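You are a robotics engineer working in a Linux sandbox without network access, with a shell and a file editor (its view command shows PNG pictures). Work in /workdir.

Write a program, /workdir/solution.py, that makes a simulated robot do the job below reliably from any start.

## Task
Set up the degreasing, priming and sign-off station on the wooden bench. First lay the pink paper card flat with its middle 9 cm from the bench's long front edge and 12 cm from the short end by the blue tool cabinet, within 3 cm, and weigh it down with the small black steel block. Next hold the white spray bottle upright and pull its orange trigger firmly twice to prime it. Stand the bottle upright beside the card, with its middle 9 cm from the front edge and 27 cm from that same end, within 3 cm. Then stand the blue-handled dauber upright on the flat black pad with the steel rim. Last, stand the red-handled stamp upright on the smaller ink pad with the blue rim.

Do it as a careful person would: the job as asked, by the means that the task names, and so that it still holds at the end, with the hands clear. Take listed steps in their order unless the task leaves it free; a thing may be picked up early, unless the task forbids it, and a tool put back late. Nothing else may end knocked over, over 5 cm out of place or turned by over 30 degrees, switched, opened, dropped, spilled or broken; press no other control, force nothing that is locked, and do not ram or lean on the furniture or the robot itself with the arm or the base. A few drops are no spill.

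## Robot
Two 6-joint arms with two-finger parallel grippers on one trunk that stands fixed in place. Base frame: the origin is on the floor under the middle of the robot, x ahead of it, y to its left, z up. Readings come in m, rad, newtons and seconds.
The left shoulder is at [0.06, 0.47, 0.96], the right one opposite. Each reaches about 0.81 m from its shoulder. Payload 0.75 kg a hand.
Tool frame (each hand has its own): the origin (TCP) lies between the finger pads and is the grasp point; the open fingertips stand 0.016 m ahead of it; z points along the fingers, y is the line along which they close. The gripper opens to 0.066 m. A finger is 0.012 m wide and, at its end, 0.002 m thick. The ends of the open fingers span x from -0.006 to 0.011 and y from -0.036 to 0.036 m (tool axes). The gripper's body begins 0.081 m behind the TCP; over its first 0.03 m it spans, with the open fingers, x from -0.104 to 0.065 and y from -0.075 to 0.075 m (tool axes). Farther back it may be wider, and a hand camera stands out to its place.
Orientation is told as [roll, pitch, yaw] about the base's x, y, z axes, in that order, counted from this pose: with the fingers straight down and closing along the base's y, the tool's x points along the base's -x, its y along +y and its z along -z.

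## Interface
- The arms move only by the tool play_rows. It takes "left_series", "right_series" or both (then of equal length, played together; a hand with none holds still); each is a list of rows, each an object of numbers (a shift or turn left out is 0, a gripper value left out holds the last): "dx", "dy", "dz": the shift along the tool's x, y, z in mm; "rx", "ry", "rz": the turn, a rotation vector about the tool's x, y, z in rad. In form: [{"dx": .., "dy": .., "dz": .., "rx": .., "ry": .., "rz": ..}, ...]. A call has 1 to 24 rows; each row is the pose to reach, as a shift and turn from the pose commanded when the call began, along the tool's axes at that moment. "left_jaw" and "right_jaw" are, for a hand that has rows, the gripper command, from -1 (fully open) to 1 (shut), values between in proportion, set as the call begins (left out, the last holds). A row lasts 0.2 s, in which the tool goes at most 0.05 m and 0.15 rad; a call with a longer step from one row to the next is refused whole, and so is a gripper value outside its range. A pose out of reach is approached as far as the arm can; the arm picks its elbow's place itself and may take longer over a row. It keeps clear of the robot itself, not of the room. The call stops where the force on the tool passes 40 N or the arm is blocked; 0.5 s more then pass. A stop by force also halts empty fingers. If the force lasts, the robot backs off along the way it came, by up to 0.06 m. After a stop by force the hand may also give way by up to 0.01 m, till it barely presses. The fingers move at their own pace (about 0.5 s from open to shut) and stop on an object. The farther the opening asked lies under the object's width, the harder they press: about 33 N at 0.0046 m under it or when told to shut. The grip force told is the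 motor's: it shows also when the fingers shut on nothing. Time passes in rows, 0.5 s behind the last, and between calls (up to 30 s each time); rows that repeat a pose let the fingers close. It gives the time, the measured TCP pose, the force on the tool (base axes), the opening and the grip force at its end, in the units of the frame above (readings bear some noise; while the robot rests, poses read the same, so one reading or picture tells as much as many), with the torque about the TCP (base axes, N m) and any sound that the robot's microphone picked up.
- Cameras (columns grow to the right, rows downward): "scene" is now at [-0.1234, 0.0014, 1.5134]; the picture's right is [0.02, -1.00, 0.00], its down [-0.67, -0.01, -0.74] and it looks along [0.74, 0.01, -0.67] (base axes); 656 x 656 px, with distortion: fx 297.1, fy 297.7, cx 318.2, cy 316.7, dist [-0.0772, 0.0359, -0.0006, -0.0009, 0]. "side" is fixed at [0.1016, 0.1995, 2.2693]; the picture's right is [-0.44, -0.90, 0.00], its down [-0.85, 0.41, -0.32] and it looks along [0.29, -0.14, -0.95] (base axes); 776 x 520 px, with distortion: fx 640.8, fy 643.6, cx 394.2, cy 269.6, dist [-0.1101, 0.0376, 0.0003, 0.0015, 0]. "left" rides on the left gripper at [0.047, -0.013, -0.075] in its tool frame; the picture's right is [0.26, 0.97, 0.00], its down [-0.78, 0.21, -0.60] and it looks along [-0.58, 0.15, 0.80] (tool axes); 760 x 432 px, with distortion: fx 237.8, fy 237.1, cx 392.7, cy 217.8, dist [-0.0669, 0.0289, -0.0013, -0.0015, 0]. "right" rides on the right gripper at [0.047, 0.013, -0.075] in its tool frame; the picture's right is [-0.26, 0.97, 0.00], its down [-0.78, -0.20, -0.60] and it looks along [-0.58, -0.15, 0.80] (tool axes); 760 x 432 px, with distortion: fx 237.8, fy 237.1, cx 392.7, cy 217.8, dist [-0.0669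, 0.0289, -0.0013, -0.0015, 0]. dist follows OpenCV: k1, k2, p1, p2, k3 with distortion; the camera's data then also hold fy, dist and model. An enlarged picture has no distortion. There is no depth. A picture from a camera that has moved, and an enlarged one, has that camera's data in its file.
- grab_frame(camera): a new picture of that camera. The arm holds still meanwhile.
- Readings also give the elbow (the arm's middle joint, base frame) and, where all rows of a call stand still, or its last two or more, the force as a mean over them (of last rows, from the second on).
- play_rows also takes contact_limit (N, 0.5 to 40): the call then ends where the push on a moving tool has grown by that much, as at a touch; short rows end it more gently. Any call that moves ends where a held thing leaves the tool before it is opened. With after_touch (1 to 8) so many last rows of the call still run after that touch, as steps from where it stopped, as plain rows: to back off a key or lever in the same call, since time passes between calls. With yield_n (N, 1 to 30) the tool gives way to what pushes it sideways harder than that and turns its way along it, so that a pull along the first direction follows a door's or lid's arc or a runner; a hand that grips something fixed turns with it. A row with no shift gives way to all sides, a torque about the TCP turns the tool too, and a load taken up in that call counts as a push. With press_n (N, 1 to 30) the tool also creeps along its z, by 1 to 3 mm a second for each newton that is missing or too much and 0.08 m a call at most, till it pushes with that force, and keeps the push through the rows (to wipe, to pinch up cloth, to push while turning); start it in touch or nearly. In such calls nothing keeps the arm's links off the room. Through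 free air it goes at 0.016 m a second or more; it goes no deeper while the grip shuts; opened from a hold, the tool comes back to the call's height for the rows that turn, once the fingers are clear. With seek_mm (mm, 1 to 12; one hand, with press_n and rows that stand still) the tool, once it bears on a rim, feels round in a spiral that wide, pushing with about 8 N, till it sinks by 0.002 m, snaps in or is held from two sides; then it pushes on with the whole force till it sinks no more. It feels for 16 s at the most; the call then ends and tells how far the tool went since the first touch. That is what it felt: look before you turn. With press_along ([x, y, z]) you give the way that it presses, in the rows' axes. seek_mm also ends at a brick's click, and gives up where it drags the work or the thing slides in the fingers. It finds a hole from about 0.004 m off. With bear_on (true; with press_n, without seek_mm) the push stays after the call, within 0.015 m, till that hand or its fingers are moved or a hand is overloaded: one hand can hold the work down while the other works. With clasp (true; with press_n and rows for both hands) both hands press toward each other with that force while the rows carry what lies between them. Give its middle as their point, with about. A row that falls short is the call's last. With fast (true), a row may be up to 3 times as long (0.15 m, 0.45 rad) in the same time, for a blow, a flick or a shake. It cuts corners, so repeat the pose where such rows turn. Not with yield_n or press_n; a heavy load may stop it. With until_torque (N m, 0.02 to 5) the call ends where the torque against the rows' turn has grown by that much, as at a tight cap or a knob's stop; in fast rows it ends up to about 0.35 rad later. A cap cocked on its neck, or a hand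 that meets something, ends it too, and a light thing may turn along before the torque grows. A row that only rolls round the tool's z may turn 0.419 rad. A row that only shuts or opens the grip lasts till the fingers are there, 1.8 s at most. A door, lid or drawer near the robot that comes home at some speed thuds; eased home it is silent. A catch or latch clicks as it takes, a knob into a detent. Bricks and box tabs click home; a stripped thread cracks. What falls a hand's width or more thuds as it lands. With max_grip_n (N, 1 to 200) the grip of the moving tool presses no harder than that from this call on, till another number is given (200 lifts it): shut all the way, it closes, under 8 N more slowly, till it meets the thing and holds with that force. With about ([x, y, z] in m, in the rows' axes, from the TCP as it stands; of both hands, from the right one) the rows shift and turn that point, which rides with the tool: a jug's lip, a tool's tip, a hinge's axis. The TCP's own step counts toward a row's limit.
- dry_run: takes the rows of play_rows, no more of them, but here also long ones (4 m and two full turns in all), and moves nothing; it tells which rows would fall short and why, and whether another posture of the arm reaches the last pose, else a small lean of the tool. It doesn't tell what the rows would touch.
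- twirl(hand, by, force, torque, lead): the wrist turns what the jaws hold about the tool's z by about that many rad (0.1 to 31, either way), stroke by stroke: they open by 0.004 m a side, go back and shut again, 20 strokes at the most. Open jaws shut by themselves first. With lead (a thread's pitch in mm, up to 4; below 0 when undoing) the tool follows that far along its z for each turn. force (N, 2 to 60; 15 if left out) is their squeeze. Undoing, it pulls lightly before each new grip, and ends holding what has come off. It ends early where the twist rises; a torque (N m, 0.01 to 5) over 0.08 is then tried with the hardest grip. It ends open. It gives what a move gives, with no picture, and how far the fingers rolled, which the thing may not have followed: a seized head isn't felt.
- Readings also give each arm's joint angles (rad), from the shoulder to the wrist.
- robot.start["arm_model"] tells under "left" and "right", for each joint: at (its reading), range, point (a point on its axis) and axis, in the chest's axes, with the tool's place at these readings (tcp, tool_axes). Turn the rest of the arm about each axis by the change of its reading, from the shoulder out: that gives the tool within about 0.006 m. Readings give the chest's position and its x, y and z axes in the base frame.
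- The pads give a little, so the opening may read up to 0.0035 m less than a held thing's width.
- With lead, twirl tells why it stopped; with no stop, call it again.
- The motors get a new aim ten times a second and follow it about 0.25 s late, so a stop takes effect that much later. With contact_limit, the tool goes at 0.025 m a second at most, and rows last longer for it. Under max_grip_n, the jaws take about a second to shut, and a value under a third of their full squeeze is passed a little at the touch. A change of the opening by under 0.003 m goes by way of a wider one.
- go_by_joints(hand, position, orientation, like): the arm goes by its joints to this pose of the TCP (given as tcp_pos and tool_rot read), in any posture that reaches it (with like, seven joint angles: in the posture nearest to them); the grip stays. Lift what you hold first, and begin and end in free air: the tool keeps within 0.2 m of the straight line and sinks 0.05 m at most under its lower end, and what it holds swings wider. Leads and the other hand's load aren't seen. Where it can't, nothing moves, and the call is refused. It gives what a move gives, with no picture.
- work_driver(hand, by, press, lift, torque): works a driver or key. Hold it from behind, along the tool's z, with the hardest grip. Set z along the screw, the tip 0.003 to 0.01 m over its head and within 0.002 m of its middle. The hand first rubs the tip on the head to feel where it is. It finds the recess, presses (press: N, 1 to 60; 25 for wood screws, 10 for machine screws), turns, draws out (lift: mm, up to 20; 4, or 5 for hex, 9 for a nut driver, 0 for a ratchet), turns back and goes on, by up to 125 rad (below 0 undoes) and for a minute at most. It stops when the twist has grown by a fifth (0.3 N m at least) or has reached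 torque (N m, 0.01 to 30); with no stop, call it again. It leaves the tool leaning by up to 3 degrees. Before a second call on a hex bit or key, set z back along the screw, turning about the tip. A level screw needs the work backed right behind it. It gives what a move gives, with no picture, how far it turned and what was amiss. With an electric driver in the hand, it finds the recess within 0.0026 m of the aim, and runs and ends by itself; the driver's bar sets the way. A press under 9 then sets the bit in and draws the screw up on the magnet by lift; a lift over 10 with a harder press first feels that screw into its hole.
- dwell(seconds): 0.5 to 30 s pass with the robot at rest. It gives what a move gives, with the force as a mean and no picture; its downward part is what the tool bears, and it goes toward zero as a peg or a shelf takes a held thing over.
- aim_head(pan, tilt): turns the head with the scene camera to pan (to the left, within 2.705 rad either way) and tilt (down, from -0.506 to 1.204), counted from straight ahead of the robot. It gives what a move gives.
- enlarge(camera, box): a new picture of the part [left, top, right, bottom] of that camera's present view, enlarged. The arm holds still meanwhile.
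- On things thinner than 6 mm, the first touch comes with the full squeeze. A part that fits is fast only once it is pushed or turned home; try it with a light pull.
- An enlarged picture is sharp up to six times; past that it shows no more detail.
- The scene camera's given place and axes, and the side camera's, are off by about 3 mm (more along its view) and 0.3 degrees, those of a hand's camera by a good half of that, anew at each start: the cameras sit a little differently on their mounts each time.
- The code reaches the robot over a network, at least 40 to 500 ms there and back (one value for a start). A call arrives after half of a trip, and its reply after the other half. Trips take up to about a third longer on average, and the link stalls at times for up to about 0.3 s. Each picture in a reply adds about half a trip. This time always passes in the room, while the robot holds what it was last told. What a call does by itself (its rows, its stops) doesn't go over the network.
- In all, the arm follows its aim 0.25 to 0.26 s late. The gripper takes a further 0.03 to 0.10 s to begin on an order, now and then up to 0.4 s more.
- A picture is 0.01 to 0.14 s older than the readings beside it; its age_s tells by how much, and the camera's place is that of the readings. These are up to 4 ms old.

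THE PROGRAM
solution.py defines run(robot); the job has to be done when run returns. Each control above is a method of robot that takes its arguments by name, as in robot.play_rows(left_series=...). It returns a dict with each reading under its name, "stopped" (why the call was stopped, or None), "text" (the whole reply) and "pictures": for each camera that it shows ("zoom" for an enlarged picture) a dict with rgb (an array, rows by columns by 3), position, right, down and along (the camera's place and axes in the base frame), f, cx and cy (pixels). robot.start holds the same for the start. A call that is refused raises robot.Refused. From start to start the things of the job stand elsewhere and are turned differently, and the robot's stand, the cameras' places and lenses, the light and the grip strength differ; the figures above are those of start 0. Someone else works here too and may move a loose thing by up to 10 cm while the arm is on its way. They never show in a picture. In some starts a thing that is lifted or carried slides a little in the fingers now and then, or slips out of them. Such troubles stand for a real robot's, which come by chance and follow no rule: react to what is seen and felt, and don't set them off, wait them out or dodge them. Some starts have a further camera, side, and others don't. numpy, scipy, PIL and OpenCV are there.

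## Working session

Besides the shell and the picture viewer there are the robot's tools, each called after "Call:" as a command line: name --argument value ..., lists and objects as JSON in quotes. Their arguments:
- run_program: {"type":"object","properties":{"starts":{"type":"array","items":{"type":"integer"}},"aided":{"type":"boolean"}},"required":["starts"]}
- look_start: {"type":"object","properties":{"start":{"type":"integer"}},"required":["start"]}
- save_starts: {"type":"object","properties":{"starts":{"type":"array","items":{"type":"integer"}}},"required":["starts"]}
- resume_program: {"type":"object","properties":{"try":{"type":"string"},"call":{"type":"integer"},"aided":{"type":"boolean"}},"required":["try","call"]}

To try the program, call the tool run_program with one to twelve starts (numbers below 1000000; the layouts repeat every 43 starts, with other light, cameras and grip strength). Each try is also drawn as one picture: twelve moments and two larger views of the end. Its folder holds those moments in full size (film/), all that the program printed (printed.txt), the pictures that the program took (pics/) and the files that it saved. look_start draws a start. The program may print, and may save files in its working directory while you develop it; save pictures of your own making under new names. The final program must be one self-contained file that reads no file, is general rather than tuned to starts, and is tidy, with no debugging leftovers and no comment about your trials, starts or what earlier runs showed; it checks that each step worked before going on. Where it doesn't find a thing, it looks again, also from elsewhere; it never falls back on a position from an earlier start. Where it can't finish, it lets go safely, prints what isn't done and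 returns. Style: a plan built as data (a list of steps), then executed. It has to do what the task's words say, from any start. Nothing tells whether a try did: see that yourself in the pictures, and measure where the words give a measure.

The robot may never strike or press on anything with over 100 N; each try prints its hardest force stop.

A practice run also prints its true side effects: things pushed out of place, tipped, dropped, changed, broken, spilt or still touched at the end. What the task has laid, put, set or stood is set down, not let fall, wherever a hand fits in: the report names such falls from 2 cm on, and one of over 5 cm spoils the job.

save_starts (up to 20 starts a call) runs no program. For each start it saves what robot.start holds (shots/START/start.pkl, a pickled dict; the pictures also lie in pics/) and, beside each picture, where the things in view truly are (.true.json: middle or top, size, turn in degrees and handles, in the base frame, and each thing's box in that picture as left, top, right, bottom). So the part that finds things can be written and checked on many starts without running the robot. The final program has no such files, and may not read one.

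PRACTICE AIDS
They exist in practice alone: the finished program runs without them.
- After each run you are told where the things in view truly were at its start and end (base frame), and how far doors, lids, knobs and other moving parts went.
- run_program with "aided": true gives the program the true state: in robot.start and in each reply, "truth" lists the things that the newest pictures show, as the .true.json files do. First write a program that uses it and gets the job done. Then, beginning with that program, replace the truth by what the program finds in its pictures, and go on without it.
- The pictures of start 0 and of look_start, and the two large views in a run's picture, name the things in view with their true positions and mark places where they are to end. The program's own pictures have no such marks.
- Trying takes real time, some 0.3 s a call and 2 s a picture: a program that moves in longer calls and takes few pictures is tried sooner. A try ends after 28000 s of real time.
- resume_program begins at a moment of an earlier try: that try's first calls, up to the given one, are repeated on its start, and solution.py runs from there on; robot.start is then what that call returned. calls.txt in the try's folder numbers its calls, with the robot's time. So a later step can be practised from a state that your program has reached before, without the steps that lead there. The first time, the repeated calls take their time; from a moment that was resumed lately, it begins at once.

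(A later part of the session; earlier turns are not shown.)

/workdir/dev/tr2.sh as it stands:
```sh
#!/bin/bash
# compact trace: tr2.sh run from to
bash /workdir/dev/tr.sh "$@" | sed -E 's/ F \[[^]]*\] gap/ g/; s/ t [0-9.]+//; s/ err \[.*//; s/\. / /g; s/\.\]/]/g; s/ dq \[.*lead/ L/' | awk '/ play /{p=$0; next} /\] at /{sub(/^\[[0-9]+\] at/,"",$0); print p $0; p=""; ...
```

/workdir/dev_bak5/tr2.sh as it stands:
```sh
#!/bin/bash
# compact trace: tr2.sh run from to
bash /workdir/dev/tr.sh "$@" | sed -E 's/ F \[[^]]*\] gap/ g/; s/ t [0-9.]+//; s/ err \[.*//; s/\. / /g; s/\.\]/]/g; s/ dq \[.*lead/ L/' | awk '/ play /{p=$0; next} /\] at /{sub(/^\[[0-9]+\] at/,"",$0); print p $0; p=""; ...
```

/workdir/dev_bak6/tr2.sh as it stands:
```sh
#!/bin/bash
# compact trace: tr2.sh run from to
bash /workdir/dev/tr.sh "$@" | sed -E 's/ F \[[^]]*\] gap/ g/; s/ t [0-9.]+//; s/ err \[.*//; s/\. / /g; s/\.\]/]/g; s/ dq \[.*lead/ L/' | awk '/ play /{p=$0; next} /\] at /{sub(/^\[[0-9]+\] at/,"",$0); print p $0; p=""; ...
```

```bash
cd /workdir; cat dev/p6_handle.py
```

```text
# ---------------------------------------------------------------- planning a move

STAND_OFF = Pose(np.array([0.0, 0.0, -0.06]))
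DRAW_BACK = Pose(np.array([0.0, 0.0, -0.045]))
SLIDE_ALLOWANCE = 0.012
DRAG_PRESS = 6.0
UNDERFOOT = ("bench", "card")
ALL_ROUND = tuple(range(0, 360, 10))
DETOURS = 0, 0.015, -0.015, 0.03, -0.03, 0.06, -0.06, 0.1, -0.1


@dataclass
class Hold:
    """How a thing is held, and how high over the bench it is carried.

    The fingers meet it at `height` over one of the `spots` of its foot, with the TCP `depth` short of that point.
    They come from one of the `headings` and `tilts`, in degrees. `weight` is given for a thing that bends the arm.
    `lanes` are distances from the bench's front edge at which the thing may be carried along that edge.
    """
    height: float
    depth: float
    width: float
    tilts: tuple
    headings: tuple
    lifts: tuple = (0.026, 0.045, 0.017)
    cameras_on_top: tuple = (False, True)
    spots: tuple = ((0.0, 0.0),)
    weight: float = 0.0
    lanes: tuple = ()

    def grips(self):
        """A stack of poses of the tool in the thing's frame."""
        turns = [tool_turn(np.radians(heading), np.radians(tilt), on_top)
                 for heading, tilt, on_top in itertools.product(self.headings, self.tilts, self.cameras_on_top)]
        return stack([Pose(np.array([*spot, self.height]) - axes @ self.contact, axes)
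                      for axes in turns for spot in self.spots])

    @property
    def contact(self):
        return np.array([FINGERTIP[0], 0.0, self.depth])

    @property
    def opening(self):
        return min(self.width + 0.028, OPEN)

    @property
    def release(self):
        return min(self.width + 0.018, OPEN)


HOLDS = {
    "block": Hold(0.015, 0.006, 0.03, (0, 15, 30, 45), (0, 180)),
    "ink pad": Hold(0.008, 0.011, 0.06, (0, 15, 30, 38), (0, 180), (0.026, 0.045, 0.017, 0.052),
                    spots=((0, 0), (-0.02, 0), (0.02, 0))),
    "stamp": Hold(0.066, 0.002, 0.026, (15, 30, 38, 45, 52, 60, 66, 75), ALL_ROUND),
    "dauber": Hold(0.062, 0.002, 0.022, (15, 30, 45, 60), ALL_ROUND),
    "bottle": Hold(0.194, 0.005, 0.027, (80, 90), (-30, -20, -10, 0, 10, 20, 30, 172, 180, 188), (0.024, 0.045),
                   (True,), weight=6.0),
}
# The bottle is carried by its neck, where the collar stops it if it slides. For priming it is held by the collar,
# which is level with the push on the trigger, so that the push does not swing it.
BY_COLLAR = replace(HOLDS["bottle"], height=0.208, width=0.031, headings=(-20, -10, 0, 10, 20), lifts=(0.02,))
# The same holds, for taking a thing round the others where there is no way between them.
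ROUNDABOUT = {name: replace(hold, lanes=(0.02, 0.0, -0.02)) for name, hold in HOLDS.items()}
# How a flat thing is dragged under the fingertips.
DRAGS = {
    "card": Hold(0.001, 0.016, 0.004, (30,), ALL_ROUND, (0.0,), (False,), ((0, 0), (0, -0.016), (0, 0.016))),
    "ink pad": Hold(0.013, 0.016, 0.004, (30, 43), ALL_ROUND, (0.0,), spots=((0, 0), (-0.02, 0), (0.02, 0))),
}


@dataclass
class Move:
    """Which arm takes a thing in which grip, where it is to be left, and its poses on the way to above there."""
    arm: Arm
    hold: Hold
    grip: Pose
    goal: Pose
    way: Pose = None


def comfort(room, arm, tools, gap, back=STAND_OFF, near=(), moved=None, weight=0.0):
    """How well the arm can work at each of a stack of tool poses, about 1 at best; minus infinity where it cannot."""
    keys = np.c_[tools.p, tools.R[:, 0], tools.R[:, 2]].round(4) + 0.0
    _, distinct, copies = np.unique(keys, axis=0, return_index=True, return_inverse=True)
    tools = tools[distinct]
    at, before = arm.joints_for(tools), arm.joints_for(tools * back)
    looking_down = -tools.R[:, 2] @ arm.mount.R[:, 2]
    leeway = np.minimum(arm.leeway(at), arm.leeway(before))
    able = (leeway > 0.03) & (np.abs(at - before).max(1) < 1.0) & (looking_down > 0.2)
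    clear = np.zeros(len(at))
    if able.any():
        clear[able] = np.minimum(room.clearance(arm, at[able], gap, (*near, *UNDERFOOT), moved),
                                 room.clearance(arm, before[able], gap, near, moved))
    strain = ramp(at[:, 2], 1.2, 0.7) * (0.1 + 0.2 * weight)
    score = 0.5 * ramp(clear, 0, 0.03) + 0.25 * ramp(leeway, 0, 0.3) + 0.25 * ramp(looking_down, 0.2, 0.85) - strain
    return np.where(clear > 0.003, score, -np.inf)[copies.ravel()]


def keeps_clear(clearances, margin):
    """Whether a way with these clearances keeps its margin, as far as its two ends allow."""
    widening = 0.001 * np.arange(len(clearances)) - 0.002
    needed = np.minimum(clearances[0] + widening, (clearances[-1] + widening)[::-1])
    return (clearances > np.minimum(needed, margin)).all()


def elbow_room(room, thing, pose):
    """How far the thing at this pose is from the others that stand as high, and from the furnishings."""
    others = [other.foot() for other in room.known(thing)
              if other.name not in UNDERFOOT and other.pose.p[2] + other.height > pose.p[2] + 0.003]
    others += [block for name, block in room.fixed if name in ("oven", "jug", "cup")]
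    return min(thing.foot(pose).spacing(other) for other in others)


def headroom(room, thing, pose):
    """How far the thing keeps from the furnishings while it is lowered to this pose."""
    skin = pose.apply(np.vstack([thing.skin, thing.skin + UP * 0.026]))
    return min(block.distance(skin).min() for name, block in room.fixed if name not in UNDERFOOT)


def free_ways(room, thing, goal, lift, lanes=()):
    """Stacks of poses that take the thing at this height over the bench to above the goal, touching nothing."""
    level = max(max(room.support(thing, thing.pose.p), goal.p[2]) + min(lift, 0.026), room.bench.p[2] + lift)
    first, last = (upright([*pose.p[:2], level], pose.yaw) for pose in (thing.pose, goal))
    blocks = [block for name, block in room.obstacles(thing) if name not in UNDERFOOT]
    half_way, to_bench = first.nudged(first.twist_to(last) / 2), room.bench.inverse()
    aside = unit(np.cross(UP, last.p - first.p + [1e-6, 0, 0]))
    routes = [[half_way.shifted(aside * detour)] for detour in DETOURS
              if not detour or to_bench.apply(half_way.p + aside * detour)[:2].min() > 0.035]
    routes += [[Pose(room.bench.apply([lane, *to_bench.apply(end.p)[1:]]), half_way.R) for end in (first, last)]
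               for lane in lanes]
    ways = []
    for stops in routes:
        legs = (between(a, b, 0.008)[1:] for a, b in zip([first, *stops], [*stops, last]))
        poses = stack([first, *itertools.chain(*legs)])
        skin = (poses[:, None] * Pose(thing.skin - UP * np.clip(lift - 0.014, 0.0, SLIDE_ALLOWANCE))).p
        close = [block for block in blocks if block.distance(poses.p).min() < thing.radius + thing.height + 0.02]
        clearances = np.min([block.distance(skin).min(1) for block in close] + [np.ones(len(skin))], axis=0)
        if keeps_clear(clearances, 0.006 if lift == 0 else 0.012):
            ways.append(poses)
    return ways


def path_along(room, thing, move, way):
    """The joints with which the move's arm takes the thing along this way; None if it cannot."""
    arm, hold = move.arm, move.hold
    tools = way * move.grip
    if hold.weight:
        wanted, tools = tools[-1], arm.outward(tools, arm.joints_for(thing.pose * move.grip)[0, 1])
        if length(tools[-1].p - wanted.p) > 0.006:
            return None
    path = arm.trace(tools, 0.0)
    if path is None:
        return None
    clearances = room.clearance(arm, path, hold.width, UNDERFOOT, thing)
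    return path if clearances.min() > 0 and keeps_clear(clearances, 0.012) else None


def rated_moves(room, thing, arm, hold, grips, goals):
    """(score, number of the goal, Move) for all grips and goals at which this arm can take and leave the thing."""
    places = stack([goal for goal, _ in goals])
    taking = (np.ones(1) if arm.held is thing else
              comfort(room, arm, thing.pose * grips, hold.opening, near=[thing.name], weight=hold.weight))
    grips, taking = grips[np.isfinite(taking)], taking[np.isfinite(taking)]
    if not len(taking):
        return []
    off_centre = length((grips * Pose(hold.contact)).p[:, :2])
    taking = taking - 3 * off_centre + room.random.normal(size=len(taking)) * min(0.08 * room.setbacks.total(), 0.2)
    goal_index, grip_index = np.indices((len(goals), len(taking))).reshape(2, -1)
    tools = places[goal_index] * grips[grip_index]
    leaving = comfort(room, arm, tools, hold.release, DRAW_BACK, moved=thing, weight=hold.weight)
    swing = np.abs(arm.joints_for(tools) - arm.joints_for(thing.pose * grips)[grip_index]).max(1)
    scores = (np.minimum(leaving, taking[grip_index]) + (leaving + taking[grip_index]) / 2 - 0.06 * swing
              + np.array([liking for _, liking in goals])[goal_index])
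    return [(scores[n], goal_index[n], Move(arm, hold, grips[grip_index[n]], places[goal_index[n]]))
            for n in np.flatnonzero(np.isfinite(scores) & (swing < 2.6))]


def choose_move(room, thing, goals, holds=HOLDS, arms=None):
    """The best way to take the thing to one of the goals, which are (pose, liking) pairs."""
    hold, holder = holds[thing.name], room.holder(thing)
    arms, grips = ([holder], holder.grip[None]) if holder else (arms or room.arms.values(), hold.grips())
    goals = [(goal, liking + 80 * min(space - 0.015, 0.0)) for goal, liking in goals
             if elbow_room(room, thing, goal) > 0.004 and (space := headroom(room, thing, goal)) > 0.005]
    choices = sorted((choice for arm in arms if goals for choice in rated_moves(room, thing, arm, hold, grips, goals)),
                     key=lambda choice: -choice[0])
    ranks = np.unique(np.geomspace(1, len(choices), 70).round().astype(int)) if choices else []
    for lift in hold.lifts:
        ways = {}
        for _, number, move in (choices[rank - 1] for rank in ranks):
            if number not in ways:
                ways[number] = free_ways(room, thing, move.goal, lift, hold.lanes)
            move.way = next((way for way in ways[number] if path_along(room, thing, move, way) is not None), None)
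            if move.way:
                return move
    raise NoWay(f"no way was found to move the {thing.name}")


def goals_about(place, yaws, shifts=(), cost=12.0):
    """Goals at this place and at these distances round it, liked the less the farther off they are."""
    offsets = [np.zeros(3)] + [turn(UP * angle)[:, 0] * shift for shift in shifts for angle in np.arange(8) * np.pi / 4]
    return [(upright(place + offset, yaw), -cost * length(offset)) for offset in offsets for yaw in yaws]


# ---------------------------------------------------------------- picking up and setting down

def reach_for(room, thing, move, clear_by=0.0):
    """Brings the open hand to its grip in stages, and looks before each."""
    arm, gap, planned = move.arm, move.hold.opening, thing.pose
    room.park(room.other(arm))
    far = arm.joints_for(stack([thing.pose * move.grip * Pose(STAND_OFF.p * share) for share in (2.0, 1.5, 1.0)]))
    usable = (arm.leeway(far) > 0) & (np.abs(far - far[-1]).max(1) < 1.0)
    if abs(arm.gap - gap) > 0.004:
        arm.set_gap(gap)
    view = room.look_from(arm, far[np.argmax(np.minimum(room.clearance(arm, far, gap), 0.04) * usable)])
    for share, within, blocked_at in (0.9, 0.007, 0.03), (0.35, 0.0025, 0.02), (clear_by, 0.002, 0.008):
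        if thing.tall and share > 0.3:
            room.track_down(thing)
        seen, view = room.watch(arm, thing, view), None
        change = planned.twist_to(thing.pose)
        if length(change[:3]) > 0.015 or length(change[3:]) > 0.35:
            raise Moved(f"the {thing.name} is not where it was")
        if not seen and not thing.tall and share > 0.3:
            raise Trouble(f"the {arm.side} hand does not see the {thing.name}")
        arm.settle(thing.pose * move.grip * Pose(STAND_OFF.p * share), within * np.array([1, 1, 1.6]), blocked_at)


def note_home(thing):
    """Notes where a thing that is about to be moved belongs."""
    unmoved = length(thing.pose.p - thing.first_seen.p) < NOTABLE_SHIFT
    thing.home = thing.home or (thing.pose if unmoved else thing.first_seen)


def pick_up(room, thing, move):
    """Grips the thing and lifts it to the height of its way."""
    arm, hold = move.arm, move.hold
    reach_for(room, thing, move)
    note_home(thing)
    arm.set_gap(0.0)
    if abs(arm.gap - hold.width) > 0.008:
        arm.set_gap(hold.opening)
        raise Trouble(f"the grip on the {thing.name} failed")
    in_hand = arm.pose.inverse() * thing.pose
    arm.grip = in_hand.shifted([0, -in_hand.apply(UP * hold.height)[1], 0]).inverse()
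    arm.held, arm.held_gap, arm.slid = thing, arm.gap, 0.0
    lifted = between(arm.pose, arm.pose.shifted(UP * (move.way.p[0, 2] - thing.pose.p[2])))
    if hold.weight:
        arm.follow(arm.joints_for(arm.outward(lifted, arm.joints[1])), 0.04, sag=arm.sag + arm.bearing(hold.weight))
    else:
        arm.move(lifted[-1])


def carry(room, thing, move):
    """Takes the thing along its way, after picking it up if need be. A light one is looked at every so often."""
    arm = move.arm
    if arm.held is not thing:
        pick_up(room, thing, move)
    if move.hold.weight:
        return arm.follow(arm.joints_for(arm.outward(move.way * arm.grip, arm.joints[1])), 0.1)
    count = len(move.way.p)
    for stretch in np.array_split(np.arange(count), count // 10 + 1):
        room.watch(arm)
        poses = move.way[stretch].shifted(UP * arm.slid)
        path = arm.trace(poses * arm.grip, leeway=-0.08)
        if path is None or room.clearance(arm, path, arm.gap, UNDERFOOT).min() < -0.005:
            raise Trouble(f"the {arm.side} arm cannot take the {thing.name} any farther")
        shortfall = poses.p[0, 2] - thing.pose.p[2]
        if shortfall > 0.006:
            arm.move(arm.pose.shifted(UP * shortfall))
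        arm.follow(path, 0.1)
    room.watch(arm)


def set_down(room, arm, goal=None):
    """Lowers the held thing until it stands, at the goal or else right below, then lets go and draws back."""
    thing, hold = arm.held, HOLDS[arm.held.name]
    if goal is None:
        goal = upright([*thing.pose.p[:2], room.support(thing, thing.pose.p)], thing.pose.yaw)
    else:
        arm.settle(goal.shifted(UP * (0.014 + arm.slid)) * arm.grip, np.array([0.0025, 0.0025, 0.01]))
    sag = arm.sag - arm.bearing(hold.weight)
    for aim in np.arange(arm.slid - 0.005, -0.018, -0.006):
        arm.move(goal.shifted(UP * aim) * arm.grip, 0.025, sag=sag)
        height = thing.pose.p[2] - goal.p[2]
        if height - aim > (0.002 if height < 0.004 else 0.012):
            break
    if height - aim > 0.01:
        arm.move(arm.pose, sag=sag)
    thing.pose, arm.held = upright([*thing.pose.p[:2], goal.p[2]], thing.pose.yaw), None
    arm.set_gap(hold.release)
    arm.move(arm.pose * DRAW_BACK, sag=sag)
    if thing.tall:
        room.track_down(thing)
    elif not room.watch(arm, thing):
        room.park(arm)
        room.take_stock()


def shift(room, thing, move):
    carry(room, thing, move)
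    set_down(room, move.arm, None if move.hold.weight else move.goal)


def drag(room, thing, move):
    """Slides a flat thing over the bench under two fingertips, and looks and corrects until it is at the goal."""
    reach_for(room, thing, move, clear_by=0.2)
    note_home(thing)
    arm, unloaded = move.arm, move.arm.sag
    arm.move(thing.pose * move.grip, 0.02, sag=unloaded - arm.bearing(DRAG_PRESS))
    try:
        for _ in range(4):
            move.grip = thing.pose.inverse() * arm.pose
            on_top = (np.abs(move.grip.apply(FINGERTIP)) < thing.foot().half - 0.004)[:2].all()
            if length(thing.pose.p - move.goal.p) < 0.004 or not on_top:
                break
            ways = free_ways(room, thing, upright(move.goal.p, thing.pose.yaw), 0.0)
            path = next((path for way in ways if (path := path_along(room, thing, move, way)) is not None), None)
            if path is None:
                break
            arm.follow(path, 0.05)
            thing.pose = upright([*(arm.pose * move.grip.inverse()).p[:2], thing.pose.p[2]], thing.pose.yaw)
            if not room.watch(arm, thing):
                break
    finally:
        arm.move(arm.pose.shifted(UP * 0.004), sag=unloaded)
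        arm.move(arm.pose.shifted(UP * 0.045))
    if not room.watch(arm, thing):
        raise Trouble(f"the {thing.name} is not to be seen")


def way_aside(room, thing, kept_free=(), holds=HOLDS, toward=None):
    """The move to a near and roomy spot where the thing can be gripped again, clear of the card and of these boxes.

    A standing thing stays on its side of the bottle's place if it can, so that the bottle will not cut it off.
    With `toward`, the spot is as near to that place as can be, and within reach of the arm that is nearest to there.
    """
    def side_of_bottle(place):
        return room.bench.inverse().apply(place)[1] > BOTTLE_PLACE[1]

    def can_grip(arm, goal):
        spare_reach = unit(goal.p - arm.shoulder) * [1, 1, 0] * (0.0 if holds is HOLDS else 0.015)
        return comfort(room, arm, goal.shifted(spare_reach) * grips, gap, moved=thing).max() > 0

    spots = level_grid(room.bench, np.arange(0.04, 0.29, 0.02), np.arange(0.04, 0.8, 0.02)).reshape(-1, 3)
    kept_free = [*kept_free, *(other.foot() for other in room.known(thing) if other.name == "card")]
    near, takers = (thing.pose.p, room.arms.values()) if toward is None else (toward, [room.nearest_arm(toward)])
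    angles, goals = (0.0, -0.5, 0.5) if holds is HOLDS else (0.0,), []
    for place, angle in itertools.product(spots[length(spots - thing.pose.p) < 0.3], angles):
        goal = upright(place, thing.pose.yaw + angle)
        spacing = min([elbow_room(room, thing, goal), *map(thing.foot(goal).spacing, kept_free)])
        if spacing > 0.015 and room.bench.inverse().apply(goal.apply(thing.points))[:, :2].min() > 0.012:
            stretch = max(length(place - room.nearest_arm(place).shoulder), 0.55)
            cut_off = not thing.flat and toward is None and side_of_bottle(place) != side_of_bottle(near)
            effort = length(place - near) + stretch + 0.03 * abs(angle) + 0.25 * cut_off
            goals.append((goal, 15 * min(spacing, 0.04) - 3 * effort))
    grips, gap = HOLDS[thing.name].grips(), HOLDS[thing.name].opening
    in_reach = ((goal, liking) for goal, liking in sorted(goals, key=lambda goal: -goal[1])
                if any(can_grip(arm, goal) for arm in takers))
    while batch := list(itertools.islice(in_reach, 40)):
        with suppress(NoWay):
            return choose_move(room, thing, batch, holds)
    raise NoWay(f"no spot was found to set the {thing.name} aside")


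def set_aside(room, thing, kept_free):
    """Lifts the thing out of these boxes. A flat one is first dragged to where it can be gripped, if need be."""
    def choose():
        return way_aside(room, thing, [*kept_free, *kept_for_later(room)])

    try:
        move = choose()
    except NoWay:
        if thing.name not in DRAGS:
            raise
        drag(room, thing, way_aside(room, thing, holds=DRAGS))
        move = choose()
    shift(room, thing, move)


def make_way(room, thing, choose, *spared):
    """The move that `choose()` finds for the thing, after as few others as it takes have been set aside."""
    movable = [other for other in room.loose(thing, *spared, *room.finished)
               if other.name in ("stamp", "dauber", "block", "ink pad") and length(other.pose.p - thing.pose.p) < 0.4]
    counts = range(1 if room.holder(thing) else 4)
    for blockers in (some for count in counts for some in itertools.combinations(movable, count)):
        poses = [blocker.pose for blocker in blockers]
        try:
            for blocker in blockers:
                blocker.pose = None
            move = choose()
        except NoWay:
            continue
        finally:
            for blocker, pose in zip(blockers, poses):
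                blocker.pose = pose
        for blocker in blockers:
            set_aside(room, blocker, [*map(thing.foot, move.way[::3]), thing.foot(move.goal)])
        return choose() if blockers else move
    raise NoWay(f"no way was found to move the {thing.name}")


def kept_for_later(room):
    """Boxes round the bottle's way to its place and round the ink pad's own place."""
    bottle, pad = room.things["bottle"], room.things["ink pad"]
    goal = upright(room.bench.apply([*BOTTLE_PLACE, 0]), bottle.pose.yaw)
    return [bottle.foot(pose) for pose in between(bottle.pose, goal, 0.04)] + [pad.foot(pad.home)]
```

```bash
cd /workdir; grep -n -A2 '^\[8[0-5]\]' runs/058_start165/trace.txt | cut -c1-700 | head -40; echo; cat dev/dbg.py | head -80
```

```text
133:[80]   trigger moved [-0.9  0.  -0.5] z 20.3 [(1, None, [0.92, 1.19]), (None, -0.0, None)]
134:[81] play r 2  t 127.3 F [-12.7, -11.5, -1.6] gap 0.0053 0.0  
135:[81]    at [390.1  11.5 226. ] miss [ 0.1  0.2 -1.1] [-0.3 -0.2 -0.5] dq [  3.  -4.   5.  -2. -13.  -2.] lead [  3.  12. -15.   1.   2.   7.]
136:[82]   trigger moved [0. 0. 1.] z 21.3 [(1, None, [0.92, 1.19]), (None, -0.0, None)]
137:[83] play r 4  t 129.8 F [3.8, -1.5, 0.9] gap 0.0054 0.2 stopped in row 4 (right hand): the force on the tool passed its limit at 40 N (the readings are from after the stop); the commanded pose is now the measured one {'heard': 'click', 'stopped in row 4 (right hand)': 'the force on the tool passed its limit at 40 N (the readings are from after the stop); the commanded pose is now the measured one'}
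138:[83]    at [415.1  46.1 224.5] miss [ 25.9 -20.    0.7] [-0.4 -0.5 -2.5] dq [-54.  -7.   5. -14.   7.   1.] lead [-0. -0.  0. -0. -0. -0.]
139:[85] play r 6  t 132.3 F [14.4, 14.1, 0.0] gap 0.0053 0.0  
140:[85]    at [383.1   1.2 239.3] miss [-7.1  2.9 10.2] [ 1.  -0.2  0.8] dq [ 11. -11.  -6.   7.   6.   6.] lead [-14. -22.   8.   4.   4.  -8.]
141-[88] play r 3  t 134.6 F [-14.4, -11.0, -2.2] gap 0.0053 0.0  
142-[88]    at [411.1  15.  219.9] miss [ 0.1 -1.3 -3.4] [-0.4  0.8 -0. ] dq [-2. -0.  8. -1.  2.  8.] lead [-12.  24. -17.  -5.   3.  -7.]



import pickle, traceback, time as _time, functools
np.set_printoptions(suppress=True, linewidth=200, precision=3, legacy="1.25")
_NM={'index card':'card','setting block':'block','spray bottle':'bottle','primer dauber':'dauber','rubber stamp':'stamp','ink pad':'ink pad','primer pad':'primer pad'}
_G={'n':0,'truth':{},'room':None,'pic':0}
_F=open('trace.txt','w')
def note(*a): print(f"[{_G['n']}]",*a,file=_F,flush=True)
def mm(v): return (np.array(v)*1000).round(1)
_call=Link.call
def _dcall(self,control,**k):
    _G['n']+=1
    r=_call(self,control,**k); _G['last']=r
    for t in r.get('truth') or []:
        if t['name'] in _NM: _G['truth'][_NM[t['name']]]=t
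    if control in('play_rows','dwell'):
        h='left' if 'left_series' in k else 'right'
        extra={a:b for a,b in r.items() if not a.startswith(('left','right','chest','head')) and a not in('text','time','pictures','truth','stopped','stops so far')}
        o={a:(np.round(b,2) if not isinstance(b,bool) else b) for a,b in k.items() if 'series' not in a}
        note(control[:4],h[0],len(k.get(h+'_series',[])),o or '','t',r['time'],'F',r[h+'_force'],'gap',r[h+'_finger_gap'],r[h+'_grasp_force'],r['stopped'] or '',extra or '')
    return r
Link.call=_dcall
_play=Arm.play
def _dplay(self,path,*a,**k):
    r=_play(self,path,*a,**k); e=self.pose_at(np.array(path)[-1]).twist_to(self.pose)
    note('   at',mm(self.pose.p-[0,0,.9]),'miss',mm(e[:3]),np.degrees(e[3:]).round(1),'dq',mm(self.joints-np.array(path)[-1]).round(0),'lead',mm(self.command-self.joints+self.error[:6]).round(0))
    return r
Arm.play=_dplay
_look=Arm.look
def _dlook(self,*a):
    p=self.pose; t=_time.process_time(); v=_look(self,*a); e=p.twist_to(self.pose); _G['pic']+=1
    note('look',self.side,'UNMATCHED' if self.strayed>1e-4 else '', 'fix',mm(e[:3]),np.degrees(e[3:]).round(1),'err',mm(self.error).round(0),'cam',mm(self.mount.p[1]),round(_time.process_time()-t,1))
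    if v is not None and _G['room']:
        rm=_G['room']
        pickle.dump(dict(view=v.__dict__|{'pose':(v.pose.p,v.pose.R)},side=self.side,tool=(self.pose.p,self.pose.R),gap=self.gap,held=self.held and self.held.name,grip=self.grip and (self.grip.p,self.grip.R),bench=(rm.bench.p,rm.bench.R),things={n:(t.pose.p,t.pose.R) for n,t in rm.things.items() if t.pose},truth=dict(_G['truth'])),open(f"look{_G['n']:03d}.pkl",'wb'))
    return v
Arm.look=_dlook
_recheck=Room.recheck
def _drecheck(self,view,thing,refine=True):
    b=thing.pose; r=_recheck(self,view,thing,refine); t=_G['truth'].get(thing.name); head=view.pose.p[2]>1.45
    e=mm(thing.pose.p-t['centre'])[:2] if t else None
    if (refine and not head) or r==GONE or length(thing.pose.p-b.p)>0.006 or (t and length(e)>16 and r==SEEN):
        s=_G.get('s'); note('  head' if head else '  hand',thing.name,r,s and (round(s.fit,2),round(s.in_view,2)),'moved',mm(thing.pose.p-b.p)[:2],round(np.degrees(b.twist_to(thing.pose)[5])),'true',e)
    return r
Room.recheck=_drecheck
_fit=fit_thing
def fit_thing(*a,**k):
    _G['s']=_fit(*a,**k); return _G['s']
_search=Room.search
def _dsearch(self,view,thing,*a):
    p=_search(self,view,thing,*a); t=_G['truth'].get(thing.name)
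    if _G['n']>8 or p is None or (t and length(p.p[:2]-t['centre'][:2])>0.015): note('  search',thing.name,'head' if view.pose.p[2]>1.45 else 'hand',p and mm(p.p),'true',t and (mm(t['centre']),t.get('tilt')))
    return p
Room.search=_dsearch
_slide=Room.measure_slide
def _dslide(self,view,arm):
    _slide(self,view,arm); t=_G['truth'].get(arm.held.name)
    note('  slid',mm(arm.slid),'z',mm(arm.held.pose.p[2]-.9),'true',t and (mm(t['foot_top_z'][0]-.9),t['tilt'],mm(arm.held.pose.p-t['centre'])[:2]))
Room.measure_slide=_dslide
_init=Room.__init__
def _dinit(self,robot):
    _init(self,robot); _G['room']=self
    for t in robot.start.get('truth') or []:
        if t['name'] in _NM: _G['truth'][_NM[t['name']]]=t
Room.__init__=_dinit
_choose=choose_move
def choose_move(room,thing,*a,**k):
    t=_time.process_time(); _G['quiet']=True
    try: m=_choose(room,thing,*a,**k)
    except Trouble: note('choose',thing.name,'NONE',[n for n,x in room.things.items() if x.pose is None],round(_time.process_time()-t,1)); raise
    finally: _G['quiet']=False
    z=(thing.pose*m.grip).R
    note('choose',thing.name,m.arm.side,'head',round(np.degrees(np.arctan2(z[1,2],z[0,2]))),'tilt',round(np.degrees(np.arccos(min(1,-z[2,2])))),'top',z[2,0]>0,'turn',round(np.degrees(thing.pose.twist_to(m.goal)[5])),'goal',mm(room.bench.inverse().apply(m.goal.p)),'lift',mm(m.way.p[-1,2]-m.goal.p[2]),round(_time.process_time()-t,1))
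    return m
_tinit=Trouble.__init__
def _dt(self,*a):
    _tinit(self,*a)
    if not _G.get('quiet'): note('TROUBLE',*a)
Trouble.__init__=_dt
```

```bash
cd /workdir; ls runs/058_start165/pics | sed -n 1,200p | grep -v json | tr '\n' ' '; ls runs/058_start165/film; cat dev/mont.py
```

```text
000_left.png 000_right.png 000_scene.png 000_side.png 004_zoom.png 005_zoom.png 006_zoom.png 007_zoom.png 008_zoom.png 011_right.png 013_right.png 016_right.png 018_right.png 021_right.png 028_right.png 030_right.png 034_right.png 038_right.png 040_right.png 043_right.png 048_right.png 050_right.png 052_right.png 055_right.png 061_right.png 062_scene.png 067_left.png 070_left.png 072_left.png 073_zoom.png 076_zoom.png 077_left.png 079_left.png 088_scene.png 092_right.png 094_right.png 097_right.png 100_right.png 102_scene.png 104_zoom.png 105_scene.png 108_right.png 110_right.png 113_scene.png 115_zoom.png 116_scene.png 119_scene.png 123_zoom.png 124_scene.png 127_left.png 128_zoom.png 130_zoom.png 131_left.png 134_left.png 138_scene.png 140_scene.png 144_zoom.png 148_left.png 150_left.png 152_left.png 157_left.png 159_left.png 161_left.png 164_left.png 166_left.png 171_left.png 177_right.png 180_right.png 182_right.png 186_right.png 188_right.png 191_right.png 196_right.png 200_zoom.png 201_zoom.png 202_zoom.png 203_zoom.png 00_0s.png
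01_25s.png
02_53s.png
03_72s.png
04_93s.png
05_113s.png
06_130s.png
07_140s.png
08_167s.png
09_188s.png
10_241s.png
11_274s.png
import sys,cv2,numpy as np
out,cols,w=sys.argv[1],int(sys.argv[2]),int(sys.argv[3])
ims=[cv2.imread(f) for f in sys.argv[4:]]
names=sys.argv[4:]
ims=[cv2.resize(i,(w,int(i.shape[0]*w/i.shape[1])),interpolation=cv2.INTER_AREA if w<i.shape[1] else cv2.INTER_CUBIC) for i in ims]
for i,n in zip(ims,names): cv2.putText(i,n.split('/')[-1][:-4],(4,14),0,0.45,(0,255,255),1)
rows=[]
for k in range(0,len(ims),cols):
    r=ims[k:k+cols]; h=max(i.shape[0] for i in r)
    r=[np.vstack([i,np.zeros((h-i.shape[0],w,3),np.uint8)]) for i in r]+[np.zeros((h,w,3),np.uint8)]*(cols-len(r))
    rows.append(np.hstack(r))
cv2.imwrite(out,np.vstack(rows))
```

```bash
cd /workdir; python3 dev/mont.py m.png 2 760 runs/058_start165/pics/100_right.png runs/058_start165/film/06_130s.png runs/058_start165/pics/110_right.png runs/058_start165/film/07_140s.png; bash dev/tr2.sh 058_start157 60 110 | grep -v look | head -60
```

```text
[60] hand bottle seen (0.76, 0.32) moved [1.1 -0.6] -1 true [-1.4 -1.6]
[61] play l 2 g 0.0591 0.1  [394.1 60 206] miss [0.5 -0.5 0.1] [0.3 0.5 0.4] L [7 13 -9 -0 -8 -1]
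[63] play l 6 g 0.0326 33.1  [398.9 57.8 219.8] miss [0.7 0.5 -6.9] [0.9 0.3 -0.1] L [8 -12 -21 20 2 4]
[66] play r 20 g 0.0656 0.0  [379 -71.1 225.4] miss [-15.4 10.4 1.4] [-0.8 0.1 3] L [6 10 -11 10 -8 5]
[68] play r 3 g 0.0656 0.0  [394.7 -46.2 221.1] miss [-0.4 0.4 -0.4] [0.3 0.3 0.1] L [5 8 -12 4 -12 -2]
[69] trigger moved [-3.3 0.1 0.5] z 13.6 [(1, None, [0.914, 1.185]), (None, -0.0, None)]
[71] play r 2 g 0.0045 0.0  [386.2 -33.3 225.9] miss [-1.5 -1.8 5] [-0.1 -0.2 -0.1] L [4 -25 9 14 -4 -14]
[72] play r 2 g 0.0045 0.1  [388.7 -30.3 214.8] miss [0.9 1.2 -6.1] [-0.3 0.3 -0] L [3 8 -2 7 5 -5]
[73] play r 2 g 0.0045 0.1  [385.2 -33.3 226.4] miss [-2.5 -1.8 5.4] [0.3 -0.4 0.5] L [-0 -25 -11 5 -4 -1]
[74] play r 2 g 0.0045 0.1  [390.5 -30 217] miss [2.7 1.5 -3.9] [-0 0.4 -0.2] L [6 8 -7 8 -10 -7]
[75] trigger moved [0.9 -0.1 1] z 14.6 [(1, None, [0.915, 1.186]), (None, -0.0, None)]
[76] play r 2 g 0.0045 0.1  [388.5 -18.6 220.6] miss [-0.3 -0 -0.4] [0 0.3 -0.2] L [4 9 -10 4 -7 1]
[77] trigger moved [0.9 -0.1 -0.5] z 14.1 [(1, None, [0.915, 1.186]), (None, -0.0, None)]
[78] play r 4 g 0.0044 0.0 {'heard': 'click'} [412.2 20.8 218.2] miss [18.4 -15.2 1.8] [0 -0.2 -2.1] L [45 16 -16 6 -10 2]
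[80] play r 6 g 0.0045 0.0  [399.8 -50.1 232.6] miss [12.9 -18.7 11.2] [0.5 -1.6 -2.2] L [42 -4 -6 -1 -2 1]
[83] play r 4 g 0.0045 0.1  [411.5 -11.1 208.4] miss [0.7 0.8 -8.1] [-0.5 0.6 0.1] L [48 28 -25 -1 -5 11]
[84] play r 2 g 0.0045 0.0  [409.1 -12.2 221.7] miss [-1.8 -0.3 5.2] [0.3 -0.2 0.2] L [48 -10 -23 3 -16 4]
[85] play r 2 g 0.0045 0.0  [411.5 -10.7 214.1] miss [0.7 1.2 -2.4] [-0 0.1 0.1] L [43 29 -4 10 -17 -2]
[86] trigger moved [0.4 -0 1] z 11.3 [(1, None, [0.911, 1.183]), (None, -0.0, None)]
[87] play r 2 g 0.0045 0.1  [411.3 -0.5 215.3] miss [0.9 -1.7 -1.4] [-0.2 0 -0.1] L [50 30 -24 13 -18 1]
[88] trigger moved [0.9 -0.1 -1] z 10.3 [(1, None, [0.911, 1.183]), (None, -0.0, None)]
[89] play r 4 g 0.0044 0.2 stopped in row 4 (right hand): the force on the tool passed its limit at 40 N (the readings are from after the stop); the commanded p [436.1 37
[91] play r 6 g 0.0042 0.0  [388.3 7.5 220.7] miss [-20.1 19.2 4.2] [0.6 0 2.3] L [-7 -22 8 3 -3 -4]
[94] play r 5 g 0.0042 0.0  [428.5 -29.6 212.4] miss [0.3 0.2 -6.4] [-0.4 0.5 0.2] L [-6 15 -12 -6 -7 6]
[95] play r 21 g 0.0042 0.0  [268.7 -543 246.2] miss [2.8 -3.3 0.2] [1.2 -1.1 0.4] L [41 -13 4 -46 7 40]
[97] play l 6 g 0.0325 32.9  [427.2 98.4 208.7] miss [-2.2 -1.6 6.1] [-0.5 0.4 -0.1] L [-18 -9 16 -12 -6 -5]
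[99] play l 6 g 0.0454 0.0  [440.5 144.2 204] miss [0.4 0.2 -7.8] [0.8 1.3 0.1] L [-13 -22 -12 -6 6 9]
[100] head bottle seen (0.93, 0.73) moved [-6.7 -16.2] 3 true [-2.7 -0.9]
[100] DONE True {'bottle': [87.0, 431.0]}
[100] STEP stand the bottle beside the card
[100] choose bottle left head -100 tilt 90 top True turn 10 goal [90 270 0] lift 24.0 0.7
[103] play l 2 g 0.0554 0.0  [434.2 169.8 190.5] miss [0.5 -0.9 -0.5] [-0.3 -0.1 -0.3] L [-14 -24 11 5 1 3]
[105] hand bottle seen (0.68, 0.61) moved [0 0] 0 true [-2 -0.9]
[106] play l 3 g 0.0554 0.0  [429.2 135.5 189.7] miss [-0.2 0.6 -1.3] [-0.1 0.4 0.3] L [-7 16 -15 -1 -4 15]
[108] hand bottle seen (0.68, 0.58) moved [0 0] -2 true [-2 -0.9]
[109] play l 3 g 0.0554 0.0  [424.4 101.9 191.3] miss [0.5 -0.5 0.3] [0.2 0.1 -0.1] L [-8 14 -9 3 -4 7]
[110] hand bottle seen (0.71, 0.47) moved [0.5 -0.2] 0 true [-1.6 -1.1]
```

View /workdir/m.png

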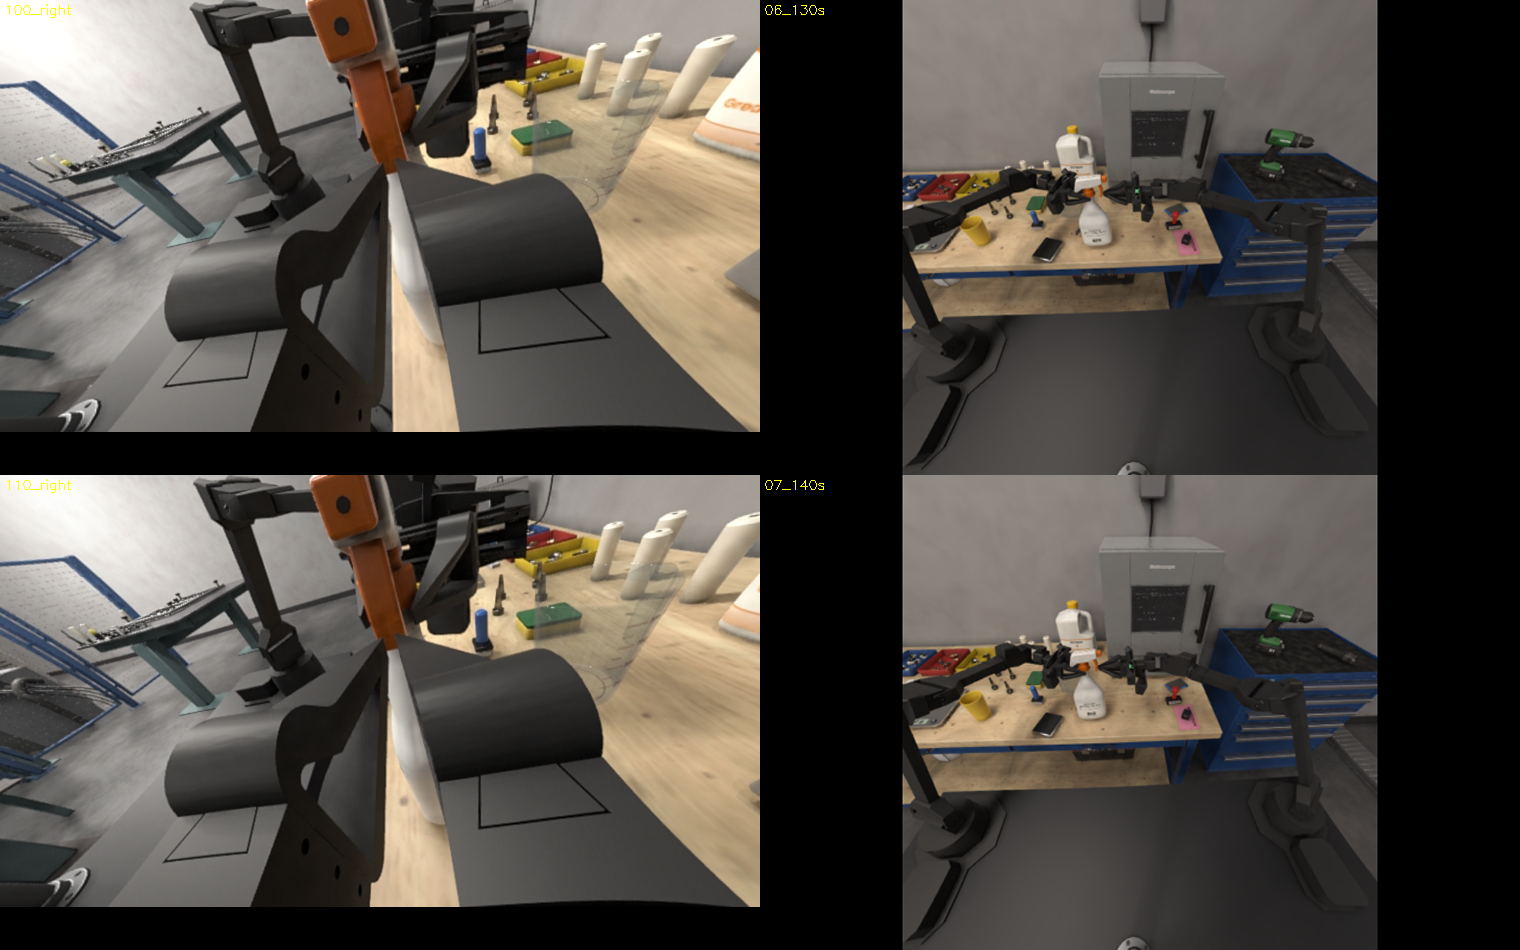

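```bash
cd /workdir; mkdir -p dev_bak11; cp dev/p[0-9]_*.py dev_bak11/; cat > solution.py <<'EOF'
import numpy as np
def run(robot):
    for k in range(17):
        r = robot.play_rows(right_series=[{"dz": 2.0}, {"dz": 4.0}])
        g = robot.grab_frame(camera="scene")
        T = {t['name']: t for t in g['truth']}
        b = T.get('spray bottle', {})
        print(k, 4 * (k + 1), np.round(np.array(r['right_tcp_pos']) * 1000), np.round(np.array(r['left_tcp_pos']) * 1000), r['right_force'], r['left_force'], r.get('heard'), r['stopped'] and 'STOP', 'trig', T.get('spray bottle trigger', {}).get('now'), 'tilt', b.get('tilt'), 'yaw', b.get('yaw'))
        if k % 3 == 0:
            robot.grab_frame(camera="right"); robot.enlarge(camera="scene", box=[200, 210, 340, 350])
        if r['stopped']: break
    print(T.get('spray bottle trigger'))
EOF
```

```text
(no output)
```

Call:
resume_program --try "058_start165" --call 82 --aided true

```text
start 165: the program ran to its end; ended at 153 s after 38 calls; force stops 1, the hardest at 40 N; side effects: spray trigger was pressed out of turn; spray is still touched; spray trigger is still touched; picture: runs/059_start165/film.png
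truly, at the start (base frame, m): index card middle [0.393, -0.171, 0.901], turned 180.0 degrees; fitting bench top top [0.68, 0.85, 0.9], turned -90.0 degrees; setting block middle [0.431, -0.331, 0.912], turned -75.0 degrees; spray bottle middle [0.389, 0.088, 1.035], turned 90.0 degrees; spray bottle trigger middle [0.389, 0.052, 1.125], turned to -0.0 degrees (shut 0.0, open 20.0); primer dauber middle [0.519, 0.36, 0.942], turned 88.0 degrees; primer pad middle [0.389, 0.287, 0.909], turned -18.0 degrees; rubber stamp middle [0.496, -0.196, 0.939], turned -82.0 degrees; ink pad middle [0.596, -0.228, 0.907], turned -62.0 degrees; warming oven door middle [0.661, -0.134, 1.215], turned to 0.0 degrees (shut 0.0, open 110.0); warming oven heat dial middle [0.644, -0.24, 0.972], turned to -0.0 degrees (shut 0.0, open 270.0); measuring jug middle [0.63, 0.24, 0.972], turned 20.0 degrees; right fitting bench drawer middle [0.547, 0.111, 0.777], slid to 0.0 (shut 0.0, open 0.465)
truly, at the end (base frame, m): index card middle [0.411, -0.232, 0.901], turned -177.0 degrees; fitting bench top top [0.68, 0.85, 0.9], turned -90.0 degrees; setting block middle [0.411, -0.23, 0.915], turned -27.0 degrees; spray bottle middle [0.418, 0.108, 1.051], turned 93.0 degrees; spray bottle trigger middle [0.419, 0.073, 1.141], turned to 5.7 degrees (shut 0.0, open 20.0); primer dauber middle [0.519, 0.36, 0.942], turned 88.0 degrees; primer pad middle [0.389, 0.287, 0.909], turned -18.0 degrees; rubber stamp middle [0.496, -0.196, 0.939], turned -82.0 degrees; ink pad middle [0.596, -0.228, 0.907], turned -62.0 degrees; measuring jug middle [0.63, 0.24, 0.972], turned 20.0 degrees; warming oven door middle [0.661, -0.134, 1.215], turned to 0.0 degrees (shut 0.0, open 110.0); right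 fitting bench drawer middle [0.547, 0.111, 0.777], slid to 0.0 (shut 0.0, open 0.465); warming oven heat dial middle [0.644, -0.24, 0.972], turned to -0.0 degrees (shut 0.0, open 270.0); sponge middle [0.65, 0.4, 0.916]
truly, parts that move: spray bottle trigger turns from 0 (shut) to 20 (open) degrees: -0 at the start, -0 to 20 on the way, 5.7 at the end; warming oven door turns from 0 (shut) to 110 (open) degrees: 0 at the start, 0 to 0 on the way, 0 at the end; warming oven heat dial turns from 0 (shut) to 270 (open) degrees: -0 at the start, -0 to -0 on the way, -0 at the end; right fitting bench drawer slides from 0 (shut) to 465 (open) mm: 0 at the start, 0 to 0 on the way, 0 at the end; kitchen scale tare button slides from 0 (shut) to 2 (open) mm: -0 at the start, -0 to -0 on the way, -0 at the end
0 4 [ 388.   24. 1122.] [ 402.   96. 1134.] [-12.0, -12.8, -1.9] [-3.6, 2.1, -7.3] None None trig -0.0 tilt 0 yaw 90.0
1 8 [ 388.   28. 1122.] [ 402.   96. 1134.] [-12.0, -14.7, -0.4] [-3.5, 2.1, -7.9] None None trig -0.0 tilt 0 yaw 90.0
2 12 [ 390.   30. 1122.] [ 404.   98. 1134.] [-12.8, -17.4, -3.9] [-1.5, 4.4, -7.4] None None trig -0.0 tilt 0 yaw 90.0
3 16 [ 392.   32. 1121.] [ 406.  100. 1134.] [-12.6, -18.9, -3.2] [-1.8, 5.1, -8.0] None None trig 2.0 tilt 0 yaw 90.0
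4 20 [ 392.   35. 1121.] [ 406.  100. 1134.] [-12.8, -20.1, -2.8] [-1.4, 5.9, -6.3] None None trig 5.6 tilt 0 yaw 90.0
5 24 [ 393.   39. 1120.] [ 407.  101. 1134.] [-12.3, -21.5, -2.8] [-1.3, 7.5, -7.2] click None trig 10.2 tilt 0 yaw 90.0
6 28 [ 394.   42. 1120.] [ 408.  102. 1134.] [-13.8, -22.4, -4.5] [0.5, 8.5, -6.5] None None trig 14.5 tilt 0 yaw 91.0
7 32 [ 395.   46. 1120.] [ 409.  103. 1134.] [-10.5, -22.3, -1.2] [-0.1, 9.6, -7.5] None None trig 19.4 tilt 0 yaw 91.0
8 36 [ 397.   48. 1120.] [ 411.  104. 1134.] [-13.0, -26.5, -2.8] [0.0, 11.1, -8.2] None None trig 20.0 tilt 0 yaw 91.0
9 40 [ 399.   50. 1120.] [ 412.  106. 1134.] [-12.9, -29.4, -4.1] [-0.9, 13.6, -8.1] None None trig 20.0 tilt 0 yaw 91.0
10 44 [ 401.   52. 1120.] [ 415.  108. 1134.] [-13.9, -31.7, -3.2] [0.3, 16.6, -7.5] None None trig 20.0 tilt 0 yaw 91.0
11 48 [ 404.   54. 1120.] [ 417.  111. 1134.] [-14.0, -34.8, -4.2] [1.8, 18.3, -7.1] None None trig 20.0 tilt 0 yaw 92.0
12 52 [ 406.   56. 1120.] [ 419.  113. 1134.] [-14.1, -37.2, -2.5] [1.6, 20.4, -8.5] None None trig 20.0 tilt 0 yaw 92.0
13 56 [ 413.   55. 1118.] [ 425.  119. 1132.] [4.8, 0.6, 1.6] [4.2, 5.1, -0.7] None STOP trig 5.9 tilt 1 yaw 93.0
{'name': 'spray bottle trigger', 'centre': [0.419, 0.073, 1.141], 'handles': [[0.419, 0.066, 1.135]], 'moves': 'turns', 'axis': [1.0, 0.05, 0.01], 'pivot': [0.418, 0.074, 1.164], 'now': 5.9, 'shut_open': [0.0, 20.0]}
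```

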